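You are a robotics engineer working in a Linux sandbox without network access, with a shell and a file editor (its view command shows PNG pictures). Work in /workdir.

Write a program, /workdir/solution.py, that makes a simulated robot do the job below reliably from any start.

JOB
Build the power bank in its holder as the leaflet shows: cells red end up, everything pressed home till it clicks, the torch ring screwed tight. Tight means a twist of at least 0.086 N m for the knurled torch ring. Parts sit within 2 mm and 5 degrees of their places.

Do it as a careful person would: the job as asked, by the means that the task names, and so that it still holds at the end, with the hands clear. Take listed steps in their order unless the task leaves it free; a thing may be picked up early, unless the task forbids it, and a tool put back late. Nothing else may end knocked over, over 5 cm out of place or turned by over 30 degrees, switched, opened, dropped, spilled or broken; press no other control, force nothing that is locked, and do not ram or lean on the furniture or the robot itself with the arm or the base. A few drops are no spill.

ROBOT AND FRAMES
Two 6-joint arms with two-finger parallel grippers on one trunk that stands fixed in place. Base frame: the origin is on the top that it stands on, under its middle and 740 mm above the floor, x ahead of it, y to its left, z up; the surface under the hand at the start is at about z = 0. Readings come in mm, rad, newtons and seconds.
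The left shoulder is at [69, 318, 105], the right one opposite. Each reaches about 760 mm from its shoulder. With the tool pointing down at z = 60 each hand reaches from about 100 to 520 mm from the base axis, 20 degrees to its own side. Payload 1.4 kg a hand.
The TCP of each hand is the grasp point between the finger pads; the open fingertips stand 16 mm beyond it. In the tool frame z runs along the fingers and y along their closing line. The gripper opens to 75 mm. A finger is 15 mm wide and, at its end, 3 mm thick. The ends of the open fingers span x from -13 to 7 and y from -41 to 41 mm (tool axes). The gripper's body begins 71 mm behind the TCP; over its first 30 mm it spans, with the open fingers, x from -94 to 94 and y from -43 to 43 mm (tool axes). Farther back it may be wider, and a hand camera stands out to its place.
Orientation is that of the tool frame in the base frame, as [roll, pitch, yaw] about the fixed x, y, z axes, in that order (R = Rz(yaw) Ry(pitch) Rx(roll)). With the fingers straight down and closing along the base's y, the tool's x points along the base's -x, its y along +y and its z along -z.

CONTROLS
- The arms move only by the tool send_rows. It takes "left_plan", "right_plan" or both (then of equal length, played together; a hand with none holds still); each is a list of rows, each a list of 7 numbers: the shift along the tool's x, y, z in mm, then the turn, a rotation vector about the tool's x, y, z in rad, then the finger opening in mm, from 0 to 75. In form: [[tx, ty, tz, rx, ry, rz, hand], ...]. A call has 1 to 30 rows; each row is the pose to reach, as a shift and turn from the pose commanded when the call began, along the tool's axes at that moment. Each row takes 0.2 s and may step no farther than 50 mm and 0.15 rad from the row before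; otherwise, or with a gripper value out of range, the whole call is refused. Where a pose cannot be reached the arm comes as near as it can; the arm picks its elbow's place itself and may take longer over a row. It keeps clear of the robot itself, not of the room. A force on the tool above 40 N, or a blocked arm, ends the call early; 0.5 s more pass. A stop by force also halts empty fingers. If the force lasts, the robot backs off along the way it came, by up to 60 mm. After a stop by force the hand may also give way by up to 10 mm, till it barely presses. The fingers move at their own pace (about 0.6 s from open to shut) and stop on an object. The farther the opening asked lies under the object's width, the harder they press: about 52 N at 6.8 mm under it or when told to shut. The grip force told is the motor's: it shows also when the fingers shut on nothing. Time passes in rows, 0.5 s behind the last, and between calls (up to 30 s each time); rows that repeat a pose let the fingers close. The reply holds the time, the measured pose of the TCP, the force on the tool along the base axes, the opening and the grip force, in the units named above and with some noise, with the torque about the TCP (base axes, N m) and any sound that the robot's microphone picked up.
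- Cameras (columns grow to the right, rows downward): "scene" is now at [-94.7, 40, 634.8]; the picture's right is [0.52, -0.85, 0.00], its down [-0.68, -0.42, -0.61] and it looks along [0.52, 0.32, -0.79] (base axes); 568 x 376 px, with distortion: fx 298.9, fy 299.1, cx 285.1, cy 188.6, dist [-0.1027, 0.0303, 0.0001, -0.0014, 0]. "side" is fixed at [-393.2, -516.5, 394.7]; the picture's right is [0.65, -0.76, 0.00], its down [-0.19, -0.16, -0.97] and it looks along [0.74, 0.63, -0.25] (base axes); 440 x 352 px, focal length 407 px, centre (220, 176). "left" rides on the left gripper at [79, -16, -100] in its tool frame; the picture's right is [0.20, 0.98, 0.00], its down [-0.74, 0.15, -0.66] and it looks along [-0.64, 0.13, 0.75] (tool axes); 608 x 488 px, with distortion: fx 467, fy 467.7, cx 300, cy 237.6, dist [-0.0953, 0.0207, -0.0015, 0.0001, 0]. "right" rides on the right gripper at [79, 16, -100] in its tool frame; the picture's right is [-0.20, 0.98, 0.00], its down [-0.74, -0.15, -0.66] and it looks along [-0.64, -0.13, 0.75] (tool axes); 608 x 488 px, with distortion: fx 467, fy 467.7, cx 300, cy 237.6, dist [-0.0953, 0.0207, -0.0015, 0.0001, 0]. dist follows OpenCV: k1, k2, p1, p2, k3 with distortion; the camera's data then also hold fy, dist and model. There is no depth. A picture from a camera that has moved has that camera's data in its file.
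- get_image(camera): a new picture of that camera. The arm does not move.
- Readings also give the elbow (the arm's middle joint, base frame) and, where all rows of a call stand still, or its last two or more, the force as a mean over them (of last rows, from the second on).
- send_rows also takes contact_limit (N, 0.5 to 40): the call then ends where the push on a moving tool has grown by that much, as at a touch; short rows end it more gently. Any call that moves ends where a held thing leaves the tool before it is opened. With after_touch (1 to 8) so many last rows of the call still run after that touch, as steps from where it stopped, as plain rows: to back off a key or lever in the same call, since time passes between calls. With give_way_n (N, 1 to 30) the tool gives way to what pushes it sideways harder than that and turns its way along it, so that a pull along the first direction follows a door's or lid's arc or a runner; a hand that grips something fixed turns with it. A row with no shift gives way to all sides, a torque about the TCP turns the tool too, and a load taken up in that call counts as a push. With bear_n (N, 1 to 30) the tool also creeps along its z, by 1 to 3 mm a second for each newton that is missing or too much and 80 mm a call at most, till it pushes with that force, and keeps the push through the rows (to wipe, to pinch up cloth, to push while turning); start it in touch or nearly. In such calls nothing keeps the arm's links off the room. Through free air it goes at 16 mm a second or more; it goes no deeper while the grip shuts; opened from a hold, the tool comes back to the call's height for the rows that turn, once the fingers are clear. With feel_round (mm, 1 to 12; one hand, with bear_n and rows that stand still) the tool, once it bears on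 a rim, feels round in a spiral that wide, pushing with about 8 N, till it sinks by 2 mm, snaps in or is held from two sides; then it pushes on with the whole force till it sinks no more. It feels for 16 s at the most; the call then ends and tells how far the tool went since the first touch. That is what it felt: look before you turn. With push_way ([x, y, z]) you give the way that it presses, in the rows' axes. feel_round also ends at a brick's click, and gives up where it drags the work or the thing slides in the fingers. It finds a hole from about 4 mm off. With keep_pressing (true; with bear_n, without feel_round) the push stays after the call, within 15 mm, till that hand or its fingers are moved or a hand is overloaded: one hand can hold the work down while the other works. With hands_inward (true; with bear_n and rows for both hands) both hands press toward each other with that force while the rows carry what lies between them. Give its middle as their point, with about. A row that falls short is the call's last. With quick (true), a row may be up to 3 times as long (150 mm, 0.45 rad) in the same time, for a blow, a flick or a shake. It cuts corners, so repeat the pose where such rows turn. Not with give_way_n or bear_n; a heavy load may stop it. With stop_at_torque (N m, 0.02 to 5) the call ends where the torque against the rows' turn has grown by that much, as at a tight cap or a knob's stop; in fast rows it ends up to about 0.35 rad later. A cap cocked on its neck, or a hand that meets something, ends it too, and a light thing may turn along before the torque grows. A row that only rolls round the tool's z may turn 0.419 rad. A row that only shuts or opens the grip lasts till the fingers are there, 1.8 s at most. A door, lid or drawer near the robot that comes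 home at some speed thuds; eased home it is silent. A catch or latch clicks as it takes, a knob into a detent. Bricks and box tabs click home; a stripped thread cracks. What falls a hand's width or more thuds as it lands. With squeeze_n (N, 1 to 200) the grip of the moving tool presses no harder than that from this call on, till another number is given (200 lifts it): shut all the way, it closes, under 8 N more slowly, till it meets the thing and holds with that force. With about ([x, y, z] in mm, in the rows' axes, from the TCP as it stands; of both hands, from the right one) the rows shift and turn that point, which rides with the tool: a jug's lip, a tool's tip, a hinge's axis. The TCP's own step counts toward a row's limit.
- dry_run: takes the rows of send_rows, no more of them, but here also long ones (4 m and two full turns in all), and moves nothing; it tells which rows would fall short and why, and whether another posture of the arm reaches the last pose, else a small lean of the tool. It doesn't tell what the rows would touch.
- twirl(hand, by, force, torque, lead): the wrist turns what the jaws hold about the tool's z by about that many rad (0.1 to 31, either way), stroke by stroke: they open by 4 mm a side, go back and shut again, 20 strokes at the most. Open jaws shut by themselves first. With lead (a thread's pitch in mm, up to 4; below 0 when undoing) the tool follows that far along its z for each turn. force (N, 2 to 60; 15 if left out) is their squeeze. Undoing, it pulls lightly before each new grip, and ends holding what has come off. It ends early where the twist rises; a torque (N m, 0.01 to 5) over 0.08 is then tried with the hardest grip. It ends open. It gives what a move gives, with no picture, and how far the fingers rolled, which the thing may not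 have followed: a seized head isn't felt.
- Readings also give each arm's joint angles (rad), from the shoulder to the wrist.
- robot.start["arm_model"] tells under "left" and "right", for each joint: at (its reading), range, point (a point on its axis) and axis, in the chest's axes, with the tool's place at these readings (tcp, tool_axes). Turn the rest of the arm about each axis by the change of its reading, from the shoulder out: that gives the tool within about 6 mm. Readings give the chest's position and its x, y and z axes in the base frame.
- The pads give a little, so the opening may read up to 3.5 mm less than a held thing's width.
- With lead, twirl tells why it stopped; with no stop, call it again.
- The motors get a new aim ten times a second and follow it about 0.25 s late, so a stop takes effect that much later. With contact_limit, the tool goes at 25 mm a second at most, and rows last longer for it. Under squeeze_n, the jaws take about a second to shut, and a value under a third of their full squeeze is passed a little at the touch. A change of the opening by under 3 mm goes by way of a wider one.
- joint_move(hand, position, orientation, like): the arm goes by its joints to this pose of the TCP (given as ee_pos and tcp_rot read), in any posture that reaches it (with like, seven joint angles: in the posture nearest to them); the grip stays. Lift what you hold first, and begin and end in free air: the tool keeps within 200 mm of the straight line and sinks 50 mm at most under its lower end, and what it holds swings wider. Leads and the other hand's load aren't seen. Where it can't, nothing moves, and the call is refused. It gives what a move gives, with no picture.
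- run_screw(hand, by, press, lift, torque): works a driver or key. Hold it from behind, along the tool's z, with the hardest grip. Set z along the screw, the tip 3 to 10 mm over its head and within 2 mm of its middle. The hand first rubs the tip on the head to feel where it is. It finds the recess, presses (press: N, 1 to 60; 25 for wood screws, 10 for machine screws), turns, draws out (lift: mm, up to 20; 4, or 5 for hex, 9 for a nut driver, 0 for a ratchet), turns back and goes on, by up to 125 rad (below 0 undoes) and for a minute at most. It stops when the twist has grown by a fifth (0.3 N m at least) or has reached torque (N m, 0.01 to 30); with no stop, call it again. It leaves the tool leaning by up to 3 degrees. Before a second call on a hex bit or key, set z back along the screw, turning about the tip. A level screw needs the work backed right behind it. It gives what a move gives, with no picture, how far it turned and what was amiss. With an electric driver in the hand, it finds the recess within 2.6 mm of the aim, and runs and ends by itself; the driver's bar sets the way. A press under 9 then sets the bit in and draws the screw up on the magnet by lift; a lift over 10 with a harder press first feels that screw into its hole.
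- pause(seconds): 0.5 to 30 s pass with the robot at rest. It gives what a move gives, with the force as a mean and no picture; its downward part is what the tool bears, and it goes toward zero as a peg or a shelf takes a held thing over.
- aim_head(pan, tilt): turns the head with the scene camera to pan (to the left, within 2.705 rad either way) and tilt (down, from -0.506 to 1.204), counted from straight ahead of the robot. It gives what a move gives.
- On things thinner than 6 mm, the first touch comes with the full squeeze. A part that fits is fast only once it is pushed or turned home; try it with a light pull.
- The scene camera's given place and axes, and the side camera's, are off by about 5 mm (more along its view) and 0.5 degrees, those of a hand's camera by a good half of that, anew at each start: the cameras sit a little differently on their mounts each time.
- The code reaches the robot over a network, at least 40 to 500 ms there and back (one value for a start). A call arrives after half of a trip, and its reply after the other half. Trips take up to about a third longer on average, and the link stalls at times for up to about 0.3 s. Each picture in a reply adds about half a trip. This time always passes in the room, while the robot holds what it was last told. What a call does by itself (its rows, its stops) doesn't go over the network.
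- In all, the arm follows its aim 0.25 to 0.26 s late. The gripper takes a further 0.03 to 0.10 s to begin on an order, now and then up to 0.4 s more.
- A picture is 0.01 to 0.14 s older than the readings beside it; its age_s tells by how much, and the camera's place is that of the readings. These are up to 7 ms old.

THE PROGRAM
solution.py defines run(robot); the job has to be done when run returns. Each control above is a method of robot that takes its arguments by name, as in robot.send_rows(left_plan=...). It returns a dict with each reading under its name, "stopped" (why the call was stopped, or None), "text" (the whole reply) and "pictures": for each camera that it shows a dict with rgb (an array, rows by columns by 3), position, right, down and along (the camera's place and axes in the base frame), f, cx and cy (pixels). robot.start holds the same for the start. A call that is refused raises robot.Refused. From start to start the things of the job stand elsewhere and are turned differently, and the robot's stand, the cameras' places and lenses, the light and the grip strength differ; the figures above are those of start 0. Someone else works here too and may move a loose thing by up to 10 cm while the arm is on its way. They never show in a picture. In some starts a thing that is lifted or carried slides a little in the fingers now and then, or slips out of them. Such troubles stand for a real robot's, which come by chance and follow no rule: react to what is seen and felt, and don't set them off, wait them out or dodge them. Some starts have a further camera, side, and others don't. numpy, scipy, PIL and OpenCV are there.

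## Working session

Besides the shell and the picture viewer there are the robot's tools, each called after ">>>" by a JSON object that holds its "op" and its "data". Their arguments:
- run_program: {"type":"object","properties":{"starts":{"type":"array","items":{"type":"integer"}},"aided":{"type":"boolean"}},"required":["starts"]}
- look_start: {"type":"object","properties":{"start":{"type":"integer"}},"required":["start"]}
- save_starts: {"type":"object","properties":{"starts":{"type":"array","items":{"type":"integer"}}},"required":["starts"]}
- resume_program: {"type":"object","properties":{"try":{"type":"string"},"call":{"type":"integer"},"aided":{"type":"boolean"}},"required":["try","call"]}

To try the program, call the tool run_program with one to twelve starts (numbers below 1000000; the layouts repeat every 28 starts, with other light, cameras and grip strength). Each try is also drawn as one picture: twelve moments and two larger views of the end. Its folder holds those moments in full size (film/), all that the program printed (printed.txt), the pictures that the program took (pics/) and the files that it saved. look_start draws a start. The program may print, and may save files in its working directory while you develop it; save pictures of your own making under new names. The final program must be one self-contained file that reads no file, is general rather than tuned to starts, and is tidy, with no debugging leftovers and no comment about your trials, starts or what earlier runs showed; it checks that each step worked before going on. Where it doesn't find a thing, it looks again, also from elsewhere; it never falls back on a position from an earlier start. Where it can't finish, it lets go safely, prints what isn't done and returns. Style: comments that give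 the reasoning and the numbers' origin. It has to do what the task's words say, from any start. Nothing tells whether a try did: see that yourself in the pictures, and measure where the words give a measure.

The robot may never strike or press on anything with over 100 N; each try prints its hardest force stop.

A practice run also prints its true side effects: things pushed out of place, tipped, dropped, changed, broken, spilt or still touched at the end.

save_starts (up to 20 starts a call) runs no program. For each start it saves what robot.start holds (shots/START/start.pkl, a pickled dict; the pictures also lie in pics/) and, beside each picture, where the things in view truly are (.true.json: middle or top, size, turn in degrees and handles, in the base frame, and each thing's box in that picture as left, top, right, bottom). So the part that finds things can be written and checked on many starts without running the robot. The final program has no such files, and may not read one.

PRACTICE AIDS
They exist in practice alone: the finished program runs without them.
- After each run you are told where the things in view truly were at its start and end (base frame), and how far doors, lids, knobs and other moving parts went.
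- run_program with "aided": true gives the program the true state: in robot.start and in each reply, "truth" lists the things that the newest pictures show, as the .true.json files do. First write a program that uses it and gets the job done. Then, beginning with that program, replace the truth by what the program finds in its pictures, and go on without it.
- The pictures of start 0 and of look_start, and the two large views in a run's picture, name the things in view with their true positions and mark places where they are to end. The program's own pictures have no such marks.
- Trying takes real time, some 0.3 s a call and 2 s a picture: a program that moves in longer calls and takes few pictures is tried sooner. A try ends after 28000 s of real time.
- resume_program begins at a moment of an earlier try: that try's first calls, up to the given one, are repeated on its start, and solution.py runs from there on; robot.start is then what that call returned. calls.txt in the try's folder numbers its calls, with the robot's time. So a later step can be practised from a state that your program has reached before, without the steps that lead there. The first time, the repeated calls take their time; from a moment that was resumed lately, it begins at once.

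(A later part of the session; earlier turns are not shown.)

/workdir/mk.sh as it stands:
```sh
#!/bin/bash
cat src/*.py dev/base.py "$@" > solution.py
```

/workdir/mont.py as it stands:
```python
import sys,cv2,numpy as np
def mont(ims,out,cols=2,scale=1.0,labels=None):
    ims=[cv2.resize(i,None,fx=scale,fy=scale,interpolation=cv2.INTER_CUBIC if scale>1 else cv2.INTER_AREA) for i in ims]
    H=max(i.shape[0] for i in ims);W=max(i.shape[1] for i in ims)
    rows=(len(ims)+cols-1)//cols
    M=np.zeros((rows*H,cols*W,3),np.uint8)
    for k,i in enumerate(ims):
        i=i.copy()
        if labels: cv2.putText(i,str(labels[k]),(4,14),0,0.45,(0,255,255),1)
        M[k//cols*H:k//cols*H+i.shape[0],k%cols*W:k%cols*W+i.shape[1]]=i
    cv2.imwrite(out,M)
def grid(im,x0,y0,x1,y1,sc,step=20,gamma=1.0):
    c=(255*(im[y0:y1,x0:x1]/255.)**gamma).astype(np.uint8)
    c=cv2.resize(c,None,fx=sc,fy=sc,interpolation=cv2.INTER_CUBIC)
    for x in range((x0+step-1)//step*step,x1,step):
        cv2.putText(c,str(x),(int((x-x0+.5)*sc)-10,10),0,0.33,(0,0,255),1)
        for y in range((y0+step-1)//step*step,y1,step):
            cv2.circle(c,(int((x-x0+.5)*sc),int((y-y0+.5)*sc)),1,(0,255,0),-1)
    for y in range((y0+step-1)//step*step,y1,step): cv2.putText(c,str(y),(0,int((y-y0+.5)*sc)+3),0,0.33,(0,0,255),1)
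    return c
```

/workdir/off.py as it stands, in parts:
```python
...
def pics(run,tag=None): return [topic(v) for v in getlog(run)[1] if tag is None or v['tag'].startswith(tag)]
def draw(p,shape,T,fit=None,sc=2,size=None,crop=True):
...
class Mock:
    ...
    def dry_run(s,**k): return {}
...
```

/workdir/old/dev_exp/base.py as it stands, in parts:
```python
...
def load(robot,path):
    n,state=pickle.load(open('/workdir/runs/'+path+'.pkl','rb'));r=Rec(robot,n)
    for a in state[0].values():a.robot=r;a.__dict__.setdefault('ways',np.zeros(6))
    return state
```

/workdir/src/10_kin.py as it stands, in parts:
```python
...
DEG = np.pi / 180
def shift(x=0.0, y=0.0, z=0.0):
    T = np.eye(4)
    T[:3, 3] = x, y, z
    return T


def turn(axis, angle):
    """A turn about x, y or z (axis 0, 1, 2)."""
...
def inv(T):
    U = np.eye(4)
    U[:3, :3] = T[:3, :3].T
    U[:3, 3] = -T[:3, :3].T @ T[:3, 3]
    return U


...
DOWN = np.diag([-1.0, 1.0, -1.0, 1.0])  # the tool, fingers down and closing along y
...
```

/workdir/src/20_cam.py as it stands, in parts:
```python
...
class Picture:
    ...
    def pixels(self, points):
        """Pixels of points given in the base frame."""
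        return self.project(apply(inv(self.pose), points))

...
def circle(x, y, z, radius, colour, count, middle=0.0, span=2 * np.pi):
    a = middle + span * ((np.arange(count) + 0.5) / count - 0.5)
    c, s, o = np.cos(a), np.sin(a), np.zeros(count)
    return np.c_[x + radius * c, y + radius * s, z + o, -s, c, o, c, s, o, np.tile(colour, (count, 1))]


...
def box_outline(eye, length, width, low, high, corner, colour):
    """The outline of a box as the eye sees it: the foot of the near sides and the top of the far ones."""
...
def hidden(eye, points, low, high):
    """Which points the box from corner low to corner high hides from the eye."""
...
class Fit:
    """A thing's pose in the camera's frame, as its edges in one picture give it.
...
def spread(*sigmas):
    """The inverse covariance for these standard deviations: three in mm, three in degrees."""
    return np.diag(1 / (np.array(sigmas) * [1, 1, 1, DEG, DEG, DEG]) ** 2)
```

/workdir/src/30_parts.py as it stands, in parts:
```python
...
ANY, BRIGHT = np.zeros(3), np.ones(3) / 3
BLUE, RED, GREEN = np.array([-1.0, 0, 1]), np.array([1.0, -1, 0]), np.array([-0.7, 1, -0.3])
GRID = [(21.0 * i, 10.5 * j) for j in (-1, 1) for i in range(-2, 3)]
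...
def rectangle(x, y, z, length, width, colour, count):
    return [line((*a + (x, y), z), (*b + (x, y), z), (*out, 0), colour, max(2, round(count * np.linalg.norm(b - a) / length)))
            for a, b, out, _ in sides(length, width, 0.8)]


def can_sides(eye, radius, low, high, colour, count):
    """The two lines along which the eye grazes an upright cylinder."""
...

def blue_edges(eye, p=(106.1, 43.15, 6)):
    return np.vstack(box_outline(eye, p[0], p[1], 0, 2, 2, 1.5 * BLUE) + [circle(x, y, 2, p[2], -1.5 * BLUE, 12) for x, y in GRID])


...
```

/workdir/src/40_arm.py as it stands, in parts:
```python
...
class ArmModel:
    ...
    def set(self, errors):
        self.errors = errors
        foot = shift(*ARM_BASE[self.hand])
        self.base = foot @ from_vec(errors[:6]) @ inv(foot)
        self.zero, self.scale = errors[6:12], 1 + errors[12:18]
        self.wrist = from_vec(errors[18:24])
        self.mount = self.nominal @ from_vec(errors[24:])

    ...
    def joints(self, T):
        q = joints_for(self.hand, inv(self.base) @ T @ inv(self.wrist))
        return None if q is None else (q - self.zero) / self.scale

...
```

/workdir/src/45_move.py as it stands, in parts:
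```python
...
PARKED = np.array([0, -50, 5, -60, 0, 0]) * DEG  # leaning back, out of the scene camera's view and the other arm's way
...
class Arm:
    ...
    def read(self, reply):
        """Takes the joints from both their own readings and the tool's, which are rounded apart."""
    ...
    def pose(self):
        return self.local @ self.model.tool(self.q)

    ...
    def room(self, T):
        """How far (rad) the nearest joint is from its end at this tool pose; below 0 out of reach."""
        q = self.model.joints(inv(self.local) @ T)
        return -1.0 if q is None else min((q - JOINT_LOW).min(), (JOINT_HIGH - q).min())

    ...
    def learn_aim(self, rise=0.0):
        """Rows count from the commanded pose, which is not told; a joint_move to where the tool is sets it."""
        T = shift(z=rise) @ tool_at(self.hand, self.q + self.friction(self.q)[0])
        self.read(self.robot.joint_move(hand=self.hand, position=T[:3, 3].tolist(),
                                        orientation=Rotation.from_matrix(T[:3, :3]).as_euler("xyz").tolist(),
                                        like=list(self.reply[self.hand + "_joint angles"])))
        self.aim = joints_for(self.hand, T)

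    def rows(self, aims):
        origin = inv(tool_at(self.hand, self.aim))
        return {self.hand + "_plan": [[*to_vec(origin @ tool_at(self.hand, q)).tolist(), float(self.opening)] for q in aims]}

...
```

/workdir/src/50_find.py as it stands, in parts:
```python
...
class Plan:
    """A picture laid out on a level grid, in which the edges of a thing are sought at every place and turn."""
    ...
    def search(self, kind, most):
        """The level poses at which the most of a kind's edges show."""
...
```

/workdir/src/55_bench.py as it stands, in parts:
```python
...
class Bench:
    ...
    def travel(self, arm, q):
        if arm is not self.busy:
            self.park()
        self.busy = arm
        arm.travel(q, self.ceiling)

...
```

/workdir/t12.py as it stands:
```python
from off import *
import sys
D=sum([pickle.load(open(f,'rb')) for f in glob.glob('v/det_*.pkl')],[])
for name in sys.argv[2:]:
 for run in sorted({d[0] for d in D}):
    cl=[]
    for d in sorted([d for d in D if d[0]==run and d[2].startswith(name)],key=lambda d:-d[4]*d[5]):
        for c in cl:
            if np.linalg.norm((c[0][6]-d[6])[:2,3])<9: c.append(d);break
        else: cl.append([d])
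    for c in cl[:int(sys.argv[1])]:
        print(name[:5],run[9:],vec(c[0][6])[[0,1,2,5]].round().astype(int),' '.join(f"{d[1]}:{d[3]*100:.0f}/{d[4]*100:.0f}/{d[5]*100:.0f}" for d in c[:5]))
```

View /workdir/v/a.png

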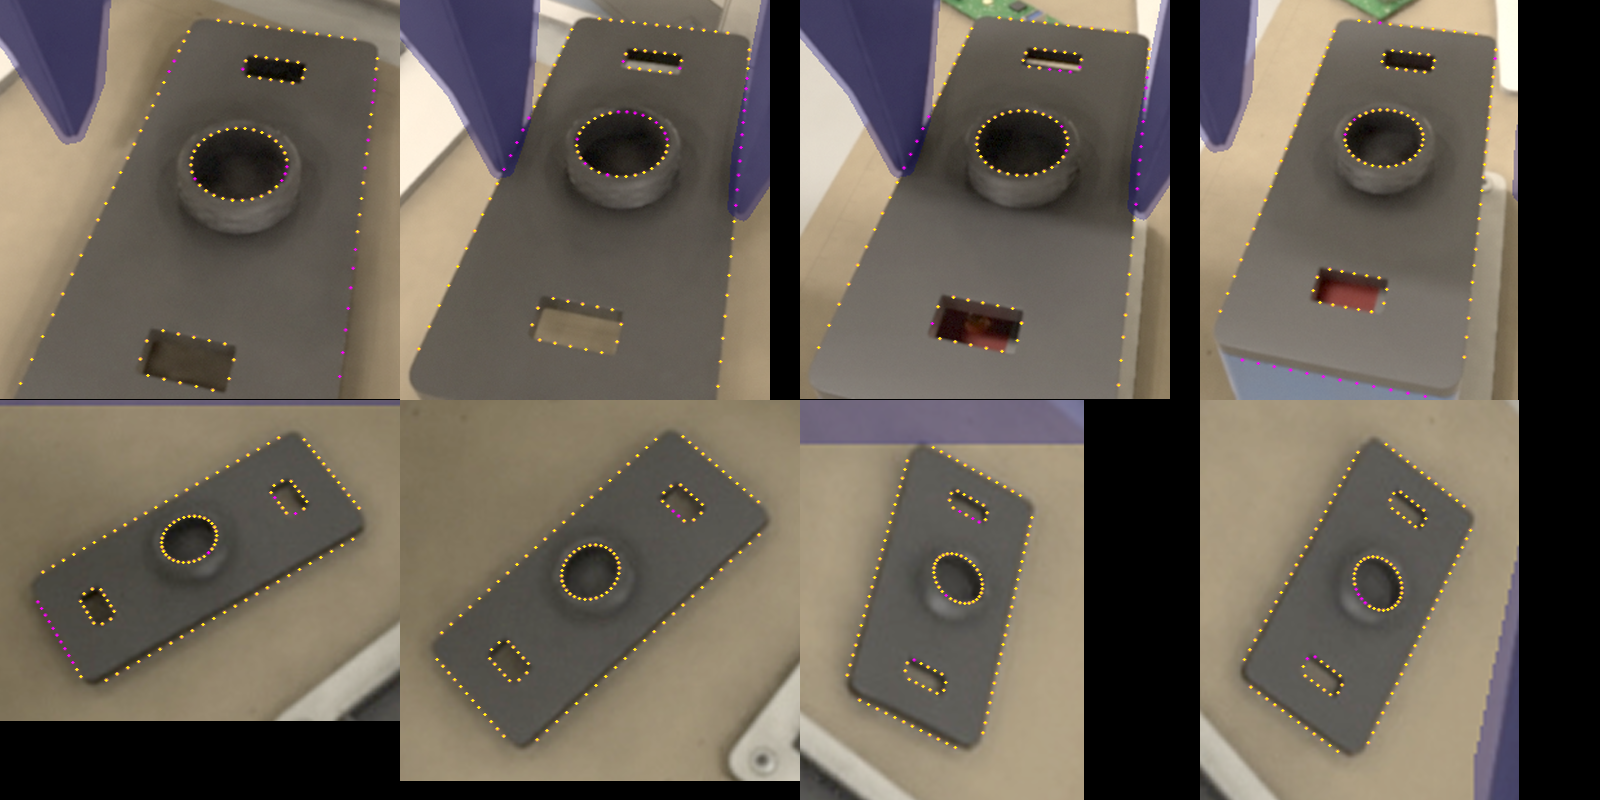

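```bash
cd /workdir && python3 - <<'E'
s=open('src/30_parts.py').read()
s=s[:s.index('def blue_edges')]+'''def blue_edges(eye):
    return np.vstack(box_outline(eye, 106.1, 43.15, 0, 2, 2, 1.5 * BLUE) + [circle(x, y, 2, 6, -1.5 * BLUE, 12) for x, y in GRID])


def grey_edges(eye):
    """The outline and the far half of each hole's rim, behind which the shaded wall shows."""
    holes = [circle(x, y, 10, 9.3, -4 * BRIGHT, 12, np.arctan2(y - eye[1], x - eye[0]), 3.0) for x, y in GRID]
    return np.vstack(box_outline(eye, 106.8, 44, 0, 10, 2, ANY) + holes)


def orange_edges(eye):
    return np.vstack(box_outline(eye, 106.8, 43.8, 0, 10, 3, -1.5 * BLUE) + [circle(x, y, 10, 4, BLUE, 12) for x, y in GRID])


def red_edges(eye):
    strips = [edge for y in (-10.5, 10.5) for edge in rectangle(0, y, 2, 92.35, 6.3, -1.5 * RED, 16)]
    return np.vstack(box_outline(eye, 99.6, 37.55, 0, 2, 2, 1.5 * RED) + strips)


def board_edges(eye):
    """The green plate, its lamp and its two chips, less what its two sockets hide."""
    edges = box_outline(eye, 97.7, 35.7, 4.4, 6, 2, 2 * GREEN) + [circle(0, 0, 6.5, 3.1, BRIGHT, 12)]
    for at in np.array([(18, 9, 0), (-18, -9, 0)]):
        edges += [edge[1::len(edge) // 4] + np.r_[at, np.zeros(9)] for edge in box_outline(eye - at, 9, 9, 6, 7.5, 1, -2 * GREEN)]
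    edges = np.vstack(edges)
    for x in (-40, 40):
        edges = edges[~hidden(eye, edges[:, :3], (x - 4.5, -8, 6), (x + 4.5, 8, 15))]
    return edges


def sleeve_edges(eye):
    """The outline, with the two upright corners that the eye grazes."""
    edges = box_outline(eye, 115.7, 52.7, 0, 80, 4, 1.5 * BLUE)
    for way in np.array([(-1, -1), (-1, 1), (1, -1), (1, 1)]):
        if (eye[:2] * way > (57.85, 26.35)).sum() == 1:
            corner = np.r_[way * (55.85, 24.35), np.zeros(10)]
            grazed = sorted(can_sides(eye - corner[:3], 2, 3, 77, 1.5 * BLUE, 16), key=lambda edge: edge[0, 6:8] @ way)
            edges += [edge + corner for edge in grazed[1:]]
    return np.vstack(edges)


def cover_edges(eye):
    """The outline, the windows for the sockets and the neck's bore."""
    windows = [edge for x in (-40.1, 40.1) for edge in rectangle(x, 0, 10.6, 8.5, 15.9, ANY, 3)]
    return np.vstack(box_outline(eye, 116, 52.75, 6.6, 10.6, 5, BLUE - 2 * BRIGHT) + windows + [circle(0, 0, 18, 10.06, -3 * BRIGHT, 32)])


def reflector_edges(eye):
    """Both sides of the bright rim; the rest mirrors the room. From afar the lens blurs the rim to some 3 pixels."""
    half = max(0.71, np.linalg.norm(eye) / 330)
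    return np.vstack([circle(0, 0, 10, 9.33 + half, 4 * BRIGHT, 32), circle(0, 0, 10, 9.33 - half, -4 * BRIGHT, 32)])


def ring_edges(eye):
    toward = np.arctan2(eye[1], eye[0])
    return np.vstack([circle(0, 0, 12, 15.7, 1.5 * RED, 24, toward + np.pi, 3.0), circle(0, 0, 0, 15.7, 1.5 * RED, 20, toward, 2.4),
                      circle(0, 0, 12, 8.8, -1.5 * RED, 20, toward, 3.4)] + can_sides(eye, 15.7, 1, 11, 1.5 * RED, 4))


def cell_top_edges(eye):
    return circle(0, 0, 64, 7.42, -2.5 * GREEN, 32)


def cell_edges(eye):
    """The white top and the red band. The glossy sides mirror the room, so they only serve to tell a cell from afar."""
    toward, edges = np.arctan2(eye[1], eye[0]), [cell_top_edges(eye)]
    if np.hypot(*eye[:2]) > 9 + 0.25 * (eye[2] - 64):
        edges += [circle(0, 0, 54.57, 8.83, RED, 12, toward, 1.9), circle(0, 0, 62.22, 8.83, -RED, 12, toward, 2.0)]
        edges += can_sides(eye, 8.7, 22, 50, 4 * GREEN, 10) * int(np.linalg.norm(eye) > 280)
    return np.vstack(edges)


def held_cell_edges(eye):
    """In the air the cell's foot shows too, and tells how it hangs."""
    return np.vstack([cell_edges(eye), circle(0, 0, 0, 9, 4 * GREEN, 24, np.arctan2(eye[1], eye[0]), 2.6)])


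def rack_edges(eye):
    holes = [circle(x, 0, 18, 9.74, -2 * BRIGHT, 8, np.arctan2(eye[1], eye[0] - x), 3.0) for x in range(-80, 81, 40)]
    return np.vstack(box_outline(eye, 199.8, 30.4, None, 18, 4, 2 * BRIGHT + BLUE) + box_outline(eye, 199.8, 30.4, 0, None, 4, ANY) + holes)


class Kind:
    """A kind of thing: its edges, its size, the heights at which it may rest, and how many the job has."""

    def __init__(self, name, edges, size, rests=(0,), count=1):
        self.name, self.edges, self.size, self.rests, self.count = name, edges, np.array(size, float), np.array(rests), count
        self.round = size[0] == size[1]
        if self.round:
            self.corners = np.vstack([circle(0, 0, z, size[0] / 2, ANY, 12)[:, :3] for z in (0, size[2])])
        else:
            self.corners = np.array([(x, y, z) for x in np.linspace(-0.5, 0.5, 7) for y in (-0.5, 0, 0.5) for z in (0, 1)]) * size
        every = np.unique(np.vstack([edges(np.array([x, y, 300.0])) for x in (-150, 150) for y in (-150, 150)]).round(3), axis=0)
        self.template = every[every[:, 5] == 0][::max(1, len(every) // 90)]  # the level edges, as seen from all sides


BLUE_PLATE = Kind("blue contact plate", blue_edges, (107, 44, 2), (12, 0))  # on a block of the tray, or on the table
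GREY_SPACER = Kind("grey cell spacer", grey_edges, (107, 44, 10))
CELL = Kind("cell", cell_edges, (18, 18, 65), (4, 0), 10)  # in a rack, or on the table
ORANGE_SPACER = Kind("orange cell spacer", orange_edges, (107, 44, 10))
RED_PLATE = Kind("red contact plate", red_edges, (100, 38, 2), (12, 0))
BOARD = Kind("board", board_edges, (98, 36, 7), (3,))  # on anything
SLEEVE = Kind("sleeve", sleeve_edges, (116, 53, 80))
COVER = Kind("cover", cover_edges, (116, 53, 11))
REFLECTOR = Kind("reflector", reflector_edges, (20, 20, 10))
RING = Kind("torch ring", ring_edges, (32, 32, 12))
RACK = Kind("rack", rack_edges, (200, 31, 18), count=2)
KINDS = (BLUE_PLATE, ORANGE_SPACER, RED_PLATE, BOARD, SLEEVE, GREY_SPACER, COVER, RACK, CELL, RING, REFLECTOR)
'''
open('src/30_parts.py','w').write(s)
E
cat > t11.py <<'E'
from off import *
import sys
out=[]
for run in sys.argv[1:]:
  for i,p in enumerate(pics(run,'survey')):
    plans={True:Plan(p,1.),False:Plan(p,2.)}
    for k in KINDS:
        pl=plans[k.round]
        for j,T in enumerate(pl.search(k,14 if k is CELL else 6 if k is REFLECTOR else 3)):
            f=Fit(p,k.edges,inv(p.pose)@T,spread(5,5,1 if k.round else 2,.7,.7,3) if k is not BOARD else spread(8,8,4,6,6,4),(4,3,2) if k.round else (8,5,3,2))
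            out.append((run,i,k.name,pl.last[j],f.share,f.count/len(k.edges(inv(f.pose)[:3,3])),p.pose@f.pose,p.v['holder']))
pickle.dump(out,open('v/det_%s.pkl'%sys.argv[1],'wb'))
E
rm v/det_*; (python3 t11.py 020_start24 021_start44 020_start1 & python3 t11.py 021_start33 021_start55 021_start30 021_start42 021_start54; wait); sed -i 's/c\[:5\]/c[:4]/' t12.py; python3 t12.py 3 cover refl | cut -c1-90;  python3 t12.py 13 cell | awk '{n[$2]++; if(n[$2]>8)print}' | cut -c1-70
```

```text
cover 1 [453 -29   0 167] 13:95/99/99 3:98/97/97 18:70/81/62 4:73/69/56
cover 1 [ 611 -126    0   88] 18:83/59/59 6:71/57/52
cover 1 [152 185 -15  32] 25:78/58/58 15:78/54/54 14:77/50/50 16:77/43/43
cover 24 [616  92  -2 123] 26:93/93/93 6:85/89/89 7:96/88/85
cover 24 [259 380   5  90] 14:57/58/51 30:71/53/53 13:72/48/48 10:67/47/47
cover 24 [640 306  -6  90] 9:81/54/54 7:68/52/52 28:74/49/49 26:52/44/42
cover 30 [222 319   0  94] 12:81/73/73 8:75/69/61 10:57/73/53
cover 30 [313 330   6  90] 12:69/52/51 10:61/58/45 18:65/48/43 9:51/52/37
cover 30 [ 84 541 -15  77] 14:68/55/46 16:74/39/39 13:41/44/21 15:39/41/22
cover 33 [421 481   0  81] 1:94/98/98 0:91/89/89 27:92/80/80 10:93/78/78
cover 33 [309 429   7  89] 10:73/55/55 9:74/55/55 26:53/56/39 11:64/48/42
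cover 33 [625 304   7  92] 20:60/52/52 21:75/48/48 3:65/43/43 19:51/33/33
cover 42 [516 384   3  96] 4:66/96/70 2:75/90/75
cover 42 [313 335   3  91] 3:64/52/47
cover 42 [346 148  -4  83] 5:50/49/39 6:61/32/30
cover 44 [355 365   1 116] 13:70/72/55 12:65/73/51 3:46/80/40 28:65/61/45
cover 44 [222 336   4  91] 29:78/55/55 10:76/55/55 26:75/55/55 12:72/50/48
cover 44 [ 225 -251   -1   -1] 5:73/52/52
cover 54 [417 476   2 138] 1:69/98/70 2:52/74/39
cover 54 [581 332   7  90] 2:58/45/45
cover 54 [104 644  -1 180] 0:32/62/25
cover 55 [ 446 -116    3   15] 4:76/95/95 5:96/95/95 7:94/88/88 21:73/87/67
cover 55 [ 637 -260   -2   90] 7:81/56/56 20:60/49/49
cover 55 [ 323 -117    4   91] 4:71/55/55 5:73/55/55 20:70/51/50 21:55/51/41
refl 1 [ 250 -415   -1    0] 11:99/91/91 24:97/91/91 12:56/97/48 10:71/73/56
refl 1 [655 101   0   0] 4:51/62/55 29:54/53/53
refl 1 [663 -87   0   0] 18:52/48/48 6:47/41/41
refl 24 [178 353  -1   0] 16:99/95/95 11:81/84/84 31:84/81/81 18:79/77/77
refl 24 [669 528   0   0] 24:48/58/58
refl 24 [531 388   0   0] 28:48/50/50 29:48/50/50 12:49/28/28
refl 30 [195 -50  -1  -1] 5:91/92/92 3:60/58/58 4:63/34/34
refl 30 [657 423   0   0] 17:49/58/58
refl 30 [402 184   1   0] 2:50/50/50 18:52/50/50 19:51/48/48 9:52/39/39
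refl 33 [389 129  -1   0] 25:98/97/97 7:89/95/95 22:86/72/72 4:68/68/56
refl 33 [651 544   0   0] 2:50/56/56 19:51/56/56 20:50/50/50
refl 33 [534 409   0   0] 18:39/48/48
refl 42 [203 255  -1   0] 6:84/100/83
refl 42 [666 408   0   0] 4:51/55/55
refl 42 [703 187   0   0] 4:45/47/47
refl 44 [177 -19  -1   0] 22:100/100/100 6:87/83/83 21:81/77/77 5:64/59/59
refl 44 [443 257   1   0] 10:49/50/50 2:45/48/48 3:44/48/48 23:48/48/48
refl 44 [491 642   0   0] 13:47/42/42 11:42/28/28
refl 54 [609 572   0   0] 2:52/56/56
refl 54 [621 456   0   0] 2:48/41/41
refl 54 [457 787   0   0] 1:39/38/38
refl 55 [ 128 -383    0    0] 10:87/91/91 26:90/89/89 12:72/78/72 15:74/72/72
refl 55 [664 -31   0   0] 6:53/56/56
refl 55 [ 132 -394    0    0] 2:58/55/55
cell 1 [ 191 -250    4    0] 27:31/80/80 1:24/68/68 2:20/59/59 26:24/5
cell 1 [ 188 -289    4    0] 27:19/66/66 2:16/47/47
cell 1 [ 448 -153    4    0] 20:31/79/34 13:34/13/13
cell 1 [ 359 -135    4    0] 2:17/47/47
cell 1 [215   6   4   0] 3:33/47/47 15:29/41/41 1:31/45/31 15:24/22/22
cell 24 [458 448   5   0] 14:62/67/67 12:25/62/62 11:68/58/58 24:28/53
cell 24 [547 247   4   0] 9:33/47/47 7:36/45/45 28:33/42/42 26:36/34/3
cell 24 [222 518   4   0] 2:27/34/34 31:34/34/34 22:34/31/31 23:23/28/
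cell 24 [233 516   4   0] 17:18/34/34
cell 24 [208 539   4   0] 22:26/34/34 18:24/28/28 2:23/25/25 2:20/25/2
cell 30 [308 137   5   0] 8:75/79/64 2:21/66/66 6:69/63/63 18:19/62/62
cell 30 [440 114   3   0] 19:24/71/71 2:19/70/70 7:33/37/37
cell 30 [447 302   4   0] 7:19/88/28
cell 30 [436 106   4   0] 6:50/45/45
cell 30 [236 485   4   0] 1:19/34/34 13:22/34/34
cell 33 [103 120   3   0] 23:76/86/86 6:71/83/83 24:72/83/83 8:49/78/7
cell 33 [193 224   3   0] 24:86/83/83 6:82/80/80 25:63/66/51
cell 33 [134 295   4   0] 11:24/79/79 14:15/74/74 30:16/72/72 26:35/79
cell 33 [126 299   4   0] 15:17/85/72
cell 33 [133 283   4   0] 25:66/74/74 5:19/89/21
cell 42 [360 538   4   0] 4:33/43/31
cell 42 [308 611   4   0] 1:29/32/32
cell 42 [616 423   4   0] 4:22/30/30
cell 42 [642 385   4   0] 4:24/28/28
cell 42 [311 580   4   0] 1:21/29/24
cell 44 [477  80   4   0] 23:49/76/58 3:18/85/37 7:32/41/41 22:31/41/4
cell 44 [ -6 218   3   0] 6:59/81/51
cell 44 [538 391   4   0] 2:36/33/33 1:26/25/25 25:21/14/14
cell 44 [435 241   4   0] 25:33/31/31
cell 44 [528 319   4   0] 2:35/26/26 25:31/22/22 1:25/20/20
cell 54 [594 538   4   0] 2:28/18/18
cell 54 [341 721   4   0] 1:16/19/17
cell 54 [546 349   4   0] 2:29/14/14
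cell 54 [406 744   4   0] 1:16/13/13
cell 54 [647 390   4   0] 2:15/13/13
cell 55 [ 252 -301    4    0] 26:83/82/82 9:46/71/71 2:20/57/57 29:17/
cell 55 [ 252 -342    4    0] 26:80/79/79 15:79/78/78 10:55/71/71 9:30
cell 55 [ 252 -290    4    0] 3:16/47/39
cell 55 [419  11   4   0] 5:35/37/37
cell 55 [236  82   4   0] 6:22/34/34
```

```bash
cd /workdir && cat > dev/s2.py <<'E'
import re
def main(robot):
    b=Bench(robot);arm=b.arms[0];arm.learn_aim(15)
    b.arms[1].learn_aim(15);b.arms[1].travel(PARKED,95)
    def P(r,z,yaw,pitch,sw=0): return shift(60,300)@turn(2,sw*DEG)@shift(r,0,z)@turn(2,yaw*DEG)@turn(1,-pitch*DEG)@shift(z=16.6)@DOWN
    arm.travel(arm.joints(P(300,130,0,0)),95)
    def first(vals,poses,pre=()):
        ok=[(v,T) for v,T in zip(vals,poses) if arm.room(T)>.02]
        if not ok: return 'X'
        r=robot.r.dry_run(**arm.rows([arm.joints(T) for T in pre]+[arm.joints(T) for v,T in ok]))
        k=[k for k in r if 'fall short' in k]
        if not k: return f'ok{ok[-1][0]}'
        s=str(r[k[0]]);n=int(re.search(r'\d+',s)[0])-1-len(pre);why.add(re.sub(r'[\d.]+','N',s)[:150]);return f'{ok[max(n,0)][0]}'+('b' if 'body' in s else 'i' if 'itself' in s else '?')
    why=set();R=range(260,39,-10)
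    for pitch in(-15,0,15):
        for z in(4,60,120):
            print('pitch',pitch,'z',z,[first(R,[P(r,z,yaw,pitch) for r in R]) for yaw in(-130,-90,-60,-30,0,30,60,90,130)])
    S=range(-60,-150,-5)
    for z in(60,130):
        for r in(110,160,210,260,320):
            print('z',z,'r',r,[first(S,[P(r,z,yaw,0,s) for s in S],[P(r,z,yaw,0,s) for s in(0,-15,-30,-45)]) if arm.room(P(r,z,yaw,0))>.02 else 'X' for yaw in(-110,-60,0,60,110)])
    print(list(why)[:6])
E
./mk.sh dev/s2.py; cat > t14.py <<'E'
from off import *
D=sum([pickle.load(open(f,'rb')) for f in glob.glob('v/det_*.pkl')],[]);ims=[]
for r,k,xy,ii in(('020_start24',CELL,(547,247),(9,7)),('020_start24',CELL,(458,448),(11,14)),('021_start44',COVER,(355,365),(13,12,27,3))):
    P=pics(r,'survey')
    for i in ii:
        p=P[i];d=[d for d in D if d[:3]==(r,i,k.name) and np.linalg.norm(d[6][:2,3]-xy)<15]
        if not d:continue
        f=Fit(p,k.edges,inv(p.pose)@d[0][6],spread(1,1,1,.2,.2,1),(2,));p.rgb=(255*(p.rgb/255.)**.7).astype(np.uint8);ims.append(draw(p,k.edges,f.pose,f,size=350))
mont(ims,'v/a.png',4,1)
E
python3 t14.py
```

```text
(no output)
```

>>> {"op": "run_program", "data": {"starts": [16]}}

```text
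start 16: the program ran to its end; ended at 15 s after 122 calls; force stops 0; side effects: none; picture: runs/022_start16/film.png
truly, at the start (base frame, mm): blue contact plate middle [270.0, 548.0, 13.0], turned -73.0 degrees; red contact plate middle [341.0, 567.0, 13.0], turned -77.0 degrees; torch reflector middle [171.0, -20.0, 5.0], turned -139.0 degrees; grey cell spacer middle [112.0, 477.0, 5.0], turned 76.0 degrees; lithium cell middle [171.0, 207.0, 37.0], turned -89.0 degrees; lithium cell middle [172.0, 167.0, 37.0], turned -42.0 degrees; lithium cell middle [-12.0, 219.0, 33.0], turned 110.0 degrees; lithium cell middle [28.0, 120.0, 33.0], turned -179.0 degrees; lithium cell middle [73.0, 81.0, 33.0], turned -113.0 degrees; lithium cell middle [434.0, 346.0, 33.0], turned 32.0 degrees; lithium cell middle [255.0, 107.0, 37.0], turned 44.0 degrees; lithium cell middle [250.0, 67.0, 37.0], turned 91.0 degrees; lithium cell middle [246.0, 27.0, 37.0], turned 138.0 degrees; lithium cell middle [471.0, 78.0, 33.0], turned 37.0 degrees; orange cell spacer middle [337.0, 195.0, 8.0], turned -97.0 degrees; power bank board middle [451.0, 661.0, 8.0], turned -43.0 degrees
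truly, at the end (base frame, mm): blue contact plate middle [270.0, 548.0, 13.0], turned -73.0 degrees; red contact plate middle [341.0, 567.0, 13.0], turned -77.0 degrees; torch reflector middle [171.0, -20.0, 5.0], turned -139.0 degrees; grey cell spacer middle [112.0, 477.0, 5.0], turned 76.0 degrees; lithium cell middle [171.0, 207.0, 37.0], turned -89.0 degrees; lithium cell middle [172.0, 167.0, 37.0], turned -42.0 degrees; lithium cell middle [-12.0, 219.0, 33.0], turned 110.0 degrees; lithium cell middle [28.0, 120.0, 33.0], turned -179.0 degrees; lithium cell middle [73.0, 81.0, 33.0], turned -113.0 degrees; lithium cell middle [434.0, 346.0, 33.0], turned 32.0 degrees; lithium cell middle [255.0, 107.0, 37.0], turned 44.0 degrees; lithium cell middle [250.0, 67.0, 37.0], turned 91.0 degrees; lithium cell middle [246.0, 27.0, 37.0], turned 138.0 degrees; lithium cell middle [471.0, 78.0, 33.0], turned 37.0 degrees; orange cell spacer middle [337.0, 195.0, 8.0], turned -97.0 degrees; power bank board middle [451.0, 661.0, 8.0], turned -43.0 degrees
pitch -15 z 4 ['150b', '110b', '90b', '130b', '120b', '70b', '90b', '120b', '150b']
pitch -15 z 60 ['160b', '110b', '90b', '90b', '90b', '70b', '100b', '110b', '160b']
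pitch -15 z 120 ['ok140', 'ok140', 'ok150', 'X', 'X', 'X', 'ok150', 'ok140', 'ok140']
pitch 0 z 4 ['160b', '120b', '110b', '150b', '160b', '100b', '110b', '120b', '160b']
pitch 0 z 60 ['150b', '110b', '110b', '120b', '120b', '80b', '110b', '110b', '150b']
pitch 0 z 120 ['ok160', 'ok130', 'ok110', 'ok100', 'ok90', 'ok100', 'ok110', 'ok130', 'ok160']
pitch 15 z 4 ['X', '120b', '120b', '170b', '190b', '110b', '130b', '120b', 'X']
pitch 15 z 60 ['X', '110b', '120b', '140b', '170b', '90b', '120b', '110b', 'X']
pitch 15 z 120 ['X', 'ok150', 'ok100', 'ok80', '70b', 'ok80', 'ok100', 'ok150', 'X']
z 60 r 110 ['-60b', '-60b', '-60b', '-60b', '-60b']
z 60 r 160 ['-70b', '-120?', 'ok-145', 'ok-145', 'ok-145']
z 60 r 210 ['-70?', '-90b', '-90b', '-110b', 'ok-145']
z 60 r 260 ['-70?', '-85b', '-90b', '-95b', '-90b']
z 60 r 320 ['-70?', '-85b', '-90b', '-90b', '-95b']
z 130 r 110 ['X', 'X', 'ok-145', 'X', 'X']
z 130 r 160 ['-70?', '-120?', 'ok-145', 'ok-145', 'ok-145']
z 130 r 210 ['-70?', '-95b', '-95b', '-115b', 'ok-145']
z 130 r 260 ['-70?', '-90b', '-95b', '-100b', '-95b']
z 130 r 320 ['-70?', '-90b', '-95b', '-95b', '-105b']
['row N, N, N (row N: joint N, N at its end (N is at the shoulder); short by N mm and N rad; another posture of the arm reaches the last pose)', "row N, N, N, N, N, N, N, N, N, N, N, N, N, N, N, N, N (row N: the arm would meet the robot's body; short by N mm and N rad; no clear posture reaches t", 'row N, N, N, N, N, N, N, N, N, N, N, N, N (row N: joint N at its end (N is at the shoulder); short by N mm and N rad; another posture of the arm reach', "row N, N, N, N, N, N, N, N, N, N, N (row N: the arm would meet the robot's body; short by N mm and N rad; another posture of the arm reaches the last ", "row N, N, N, N, N, N (row N: the arm would meet the robot's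 body; short by N mm and N rad; no clear posture reaches the last pose from here)", "row N, N, N, N, N, N, N (row N: the arm would meet the robot's body; short by N mm and N rad; another posture of the arm reaches the last pose)"]
```

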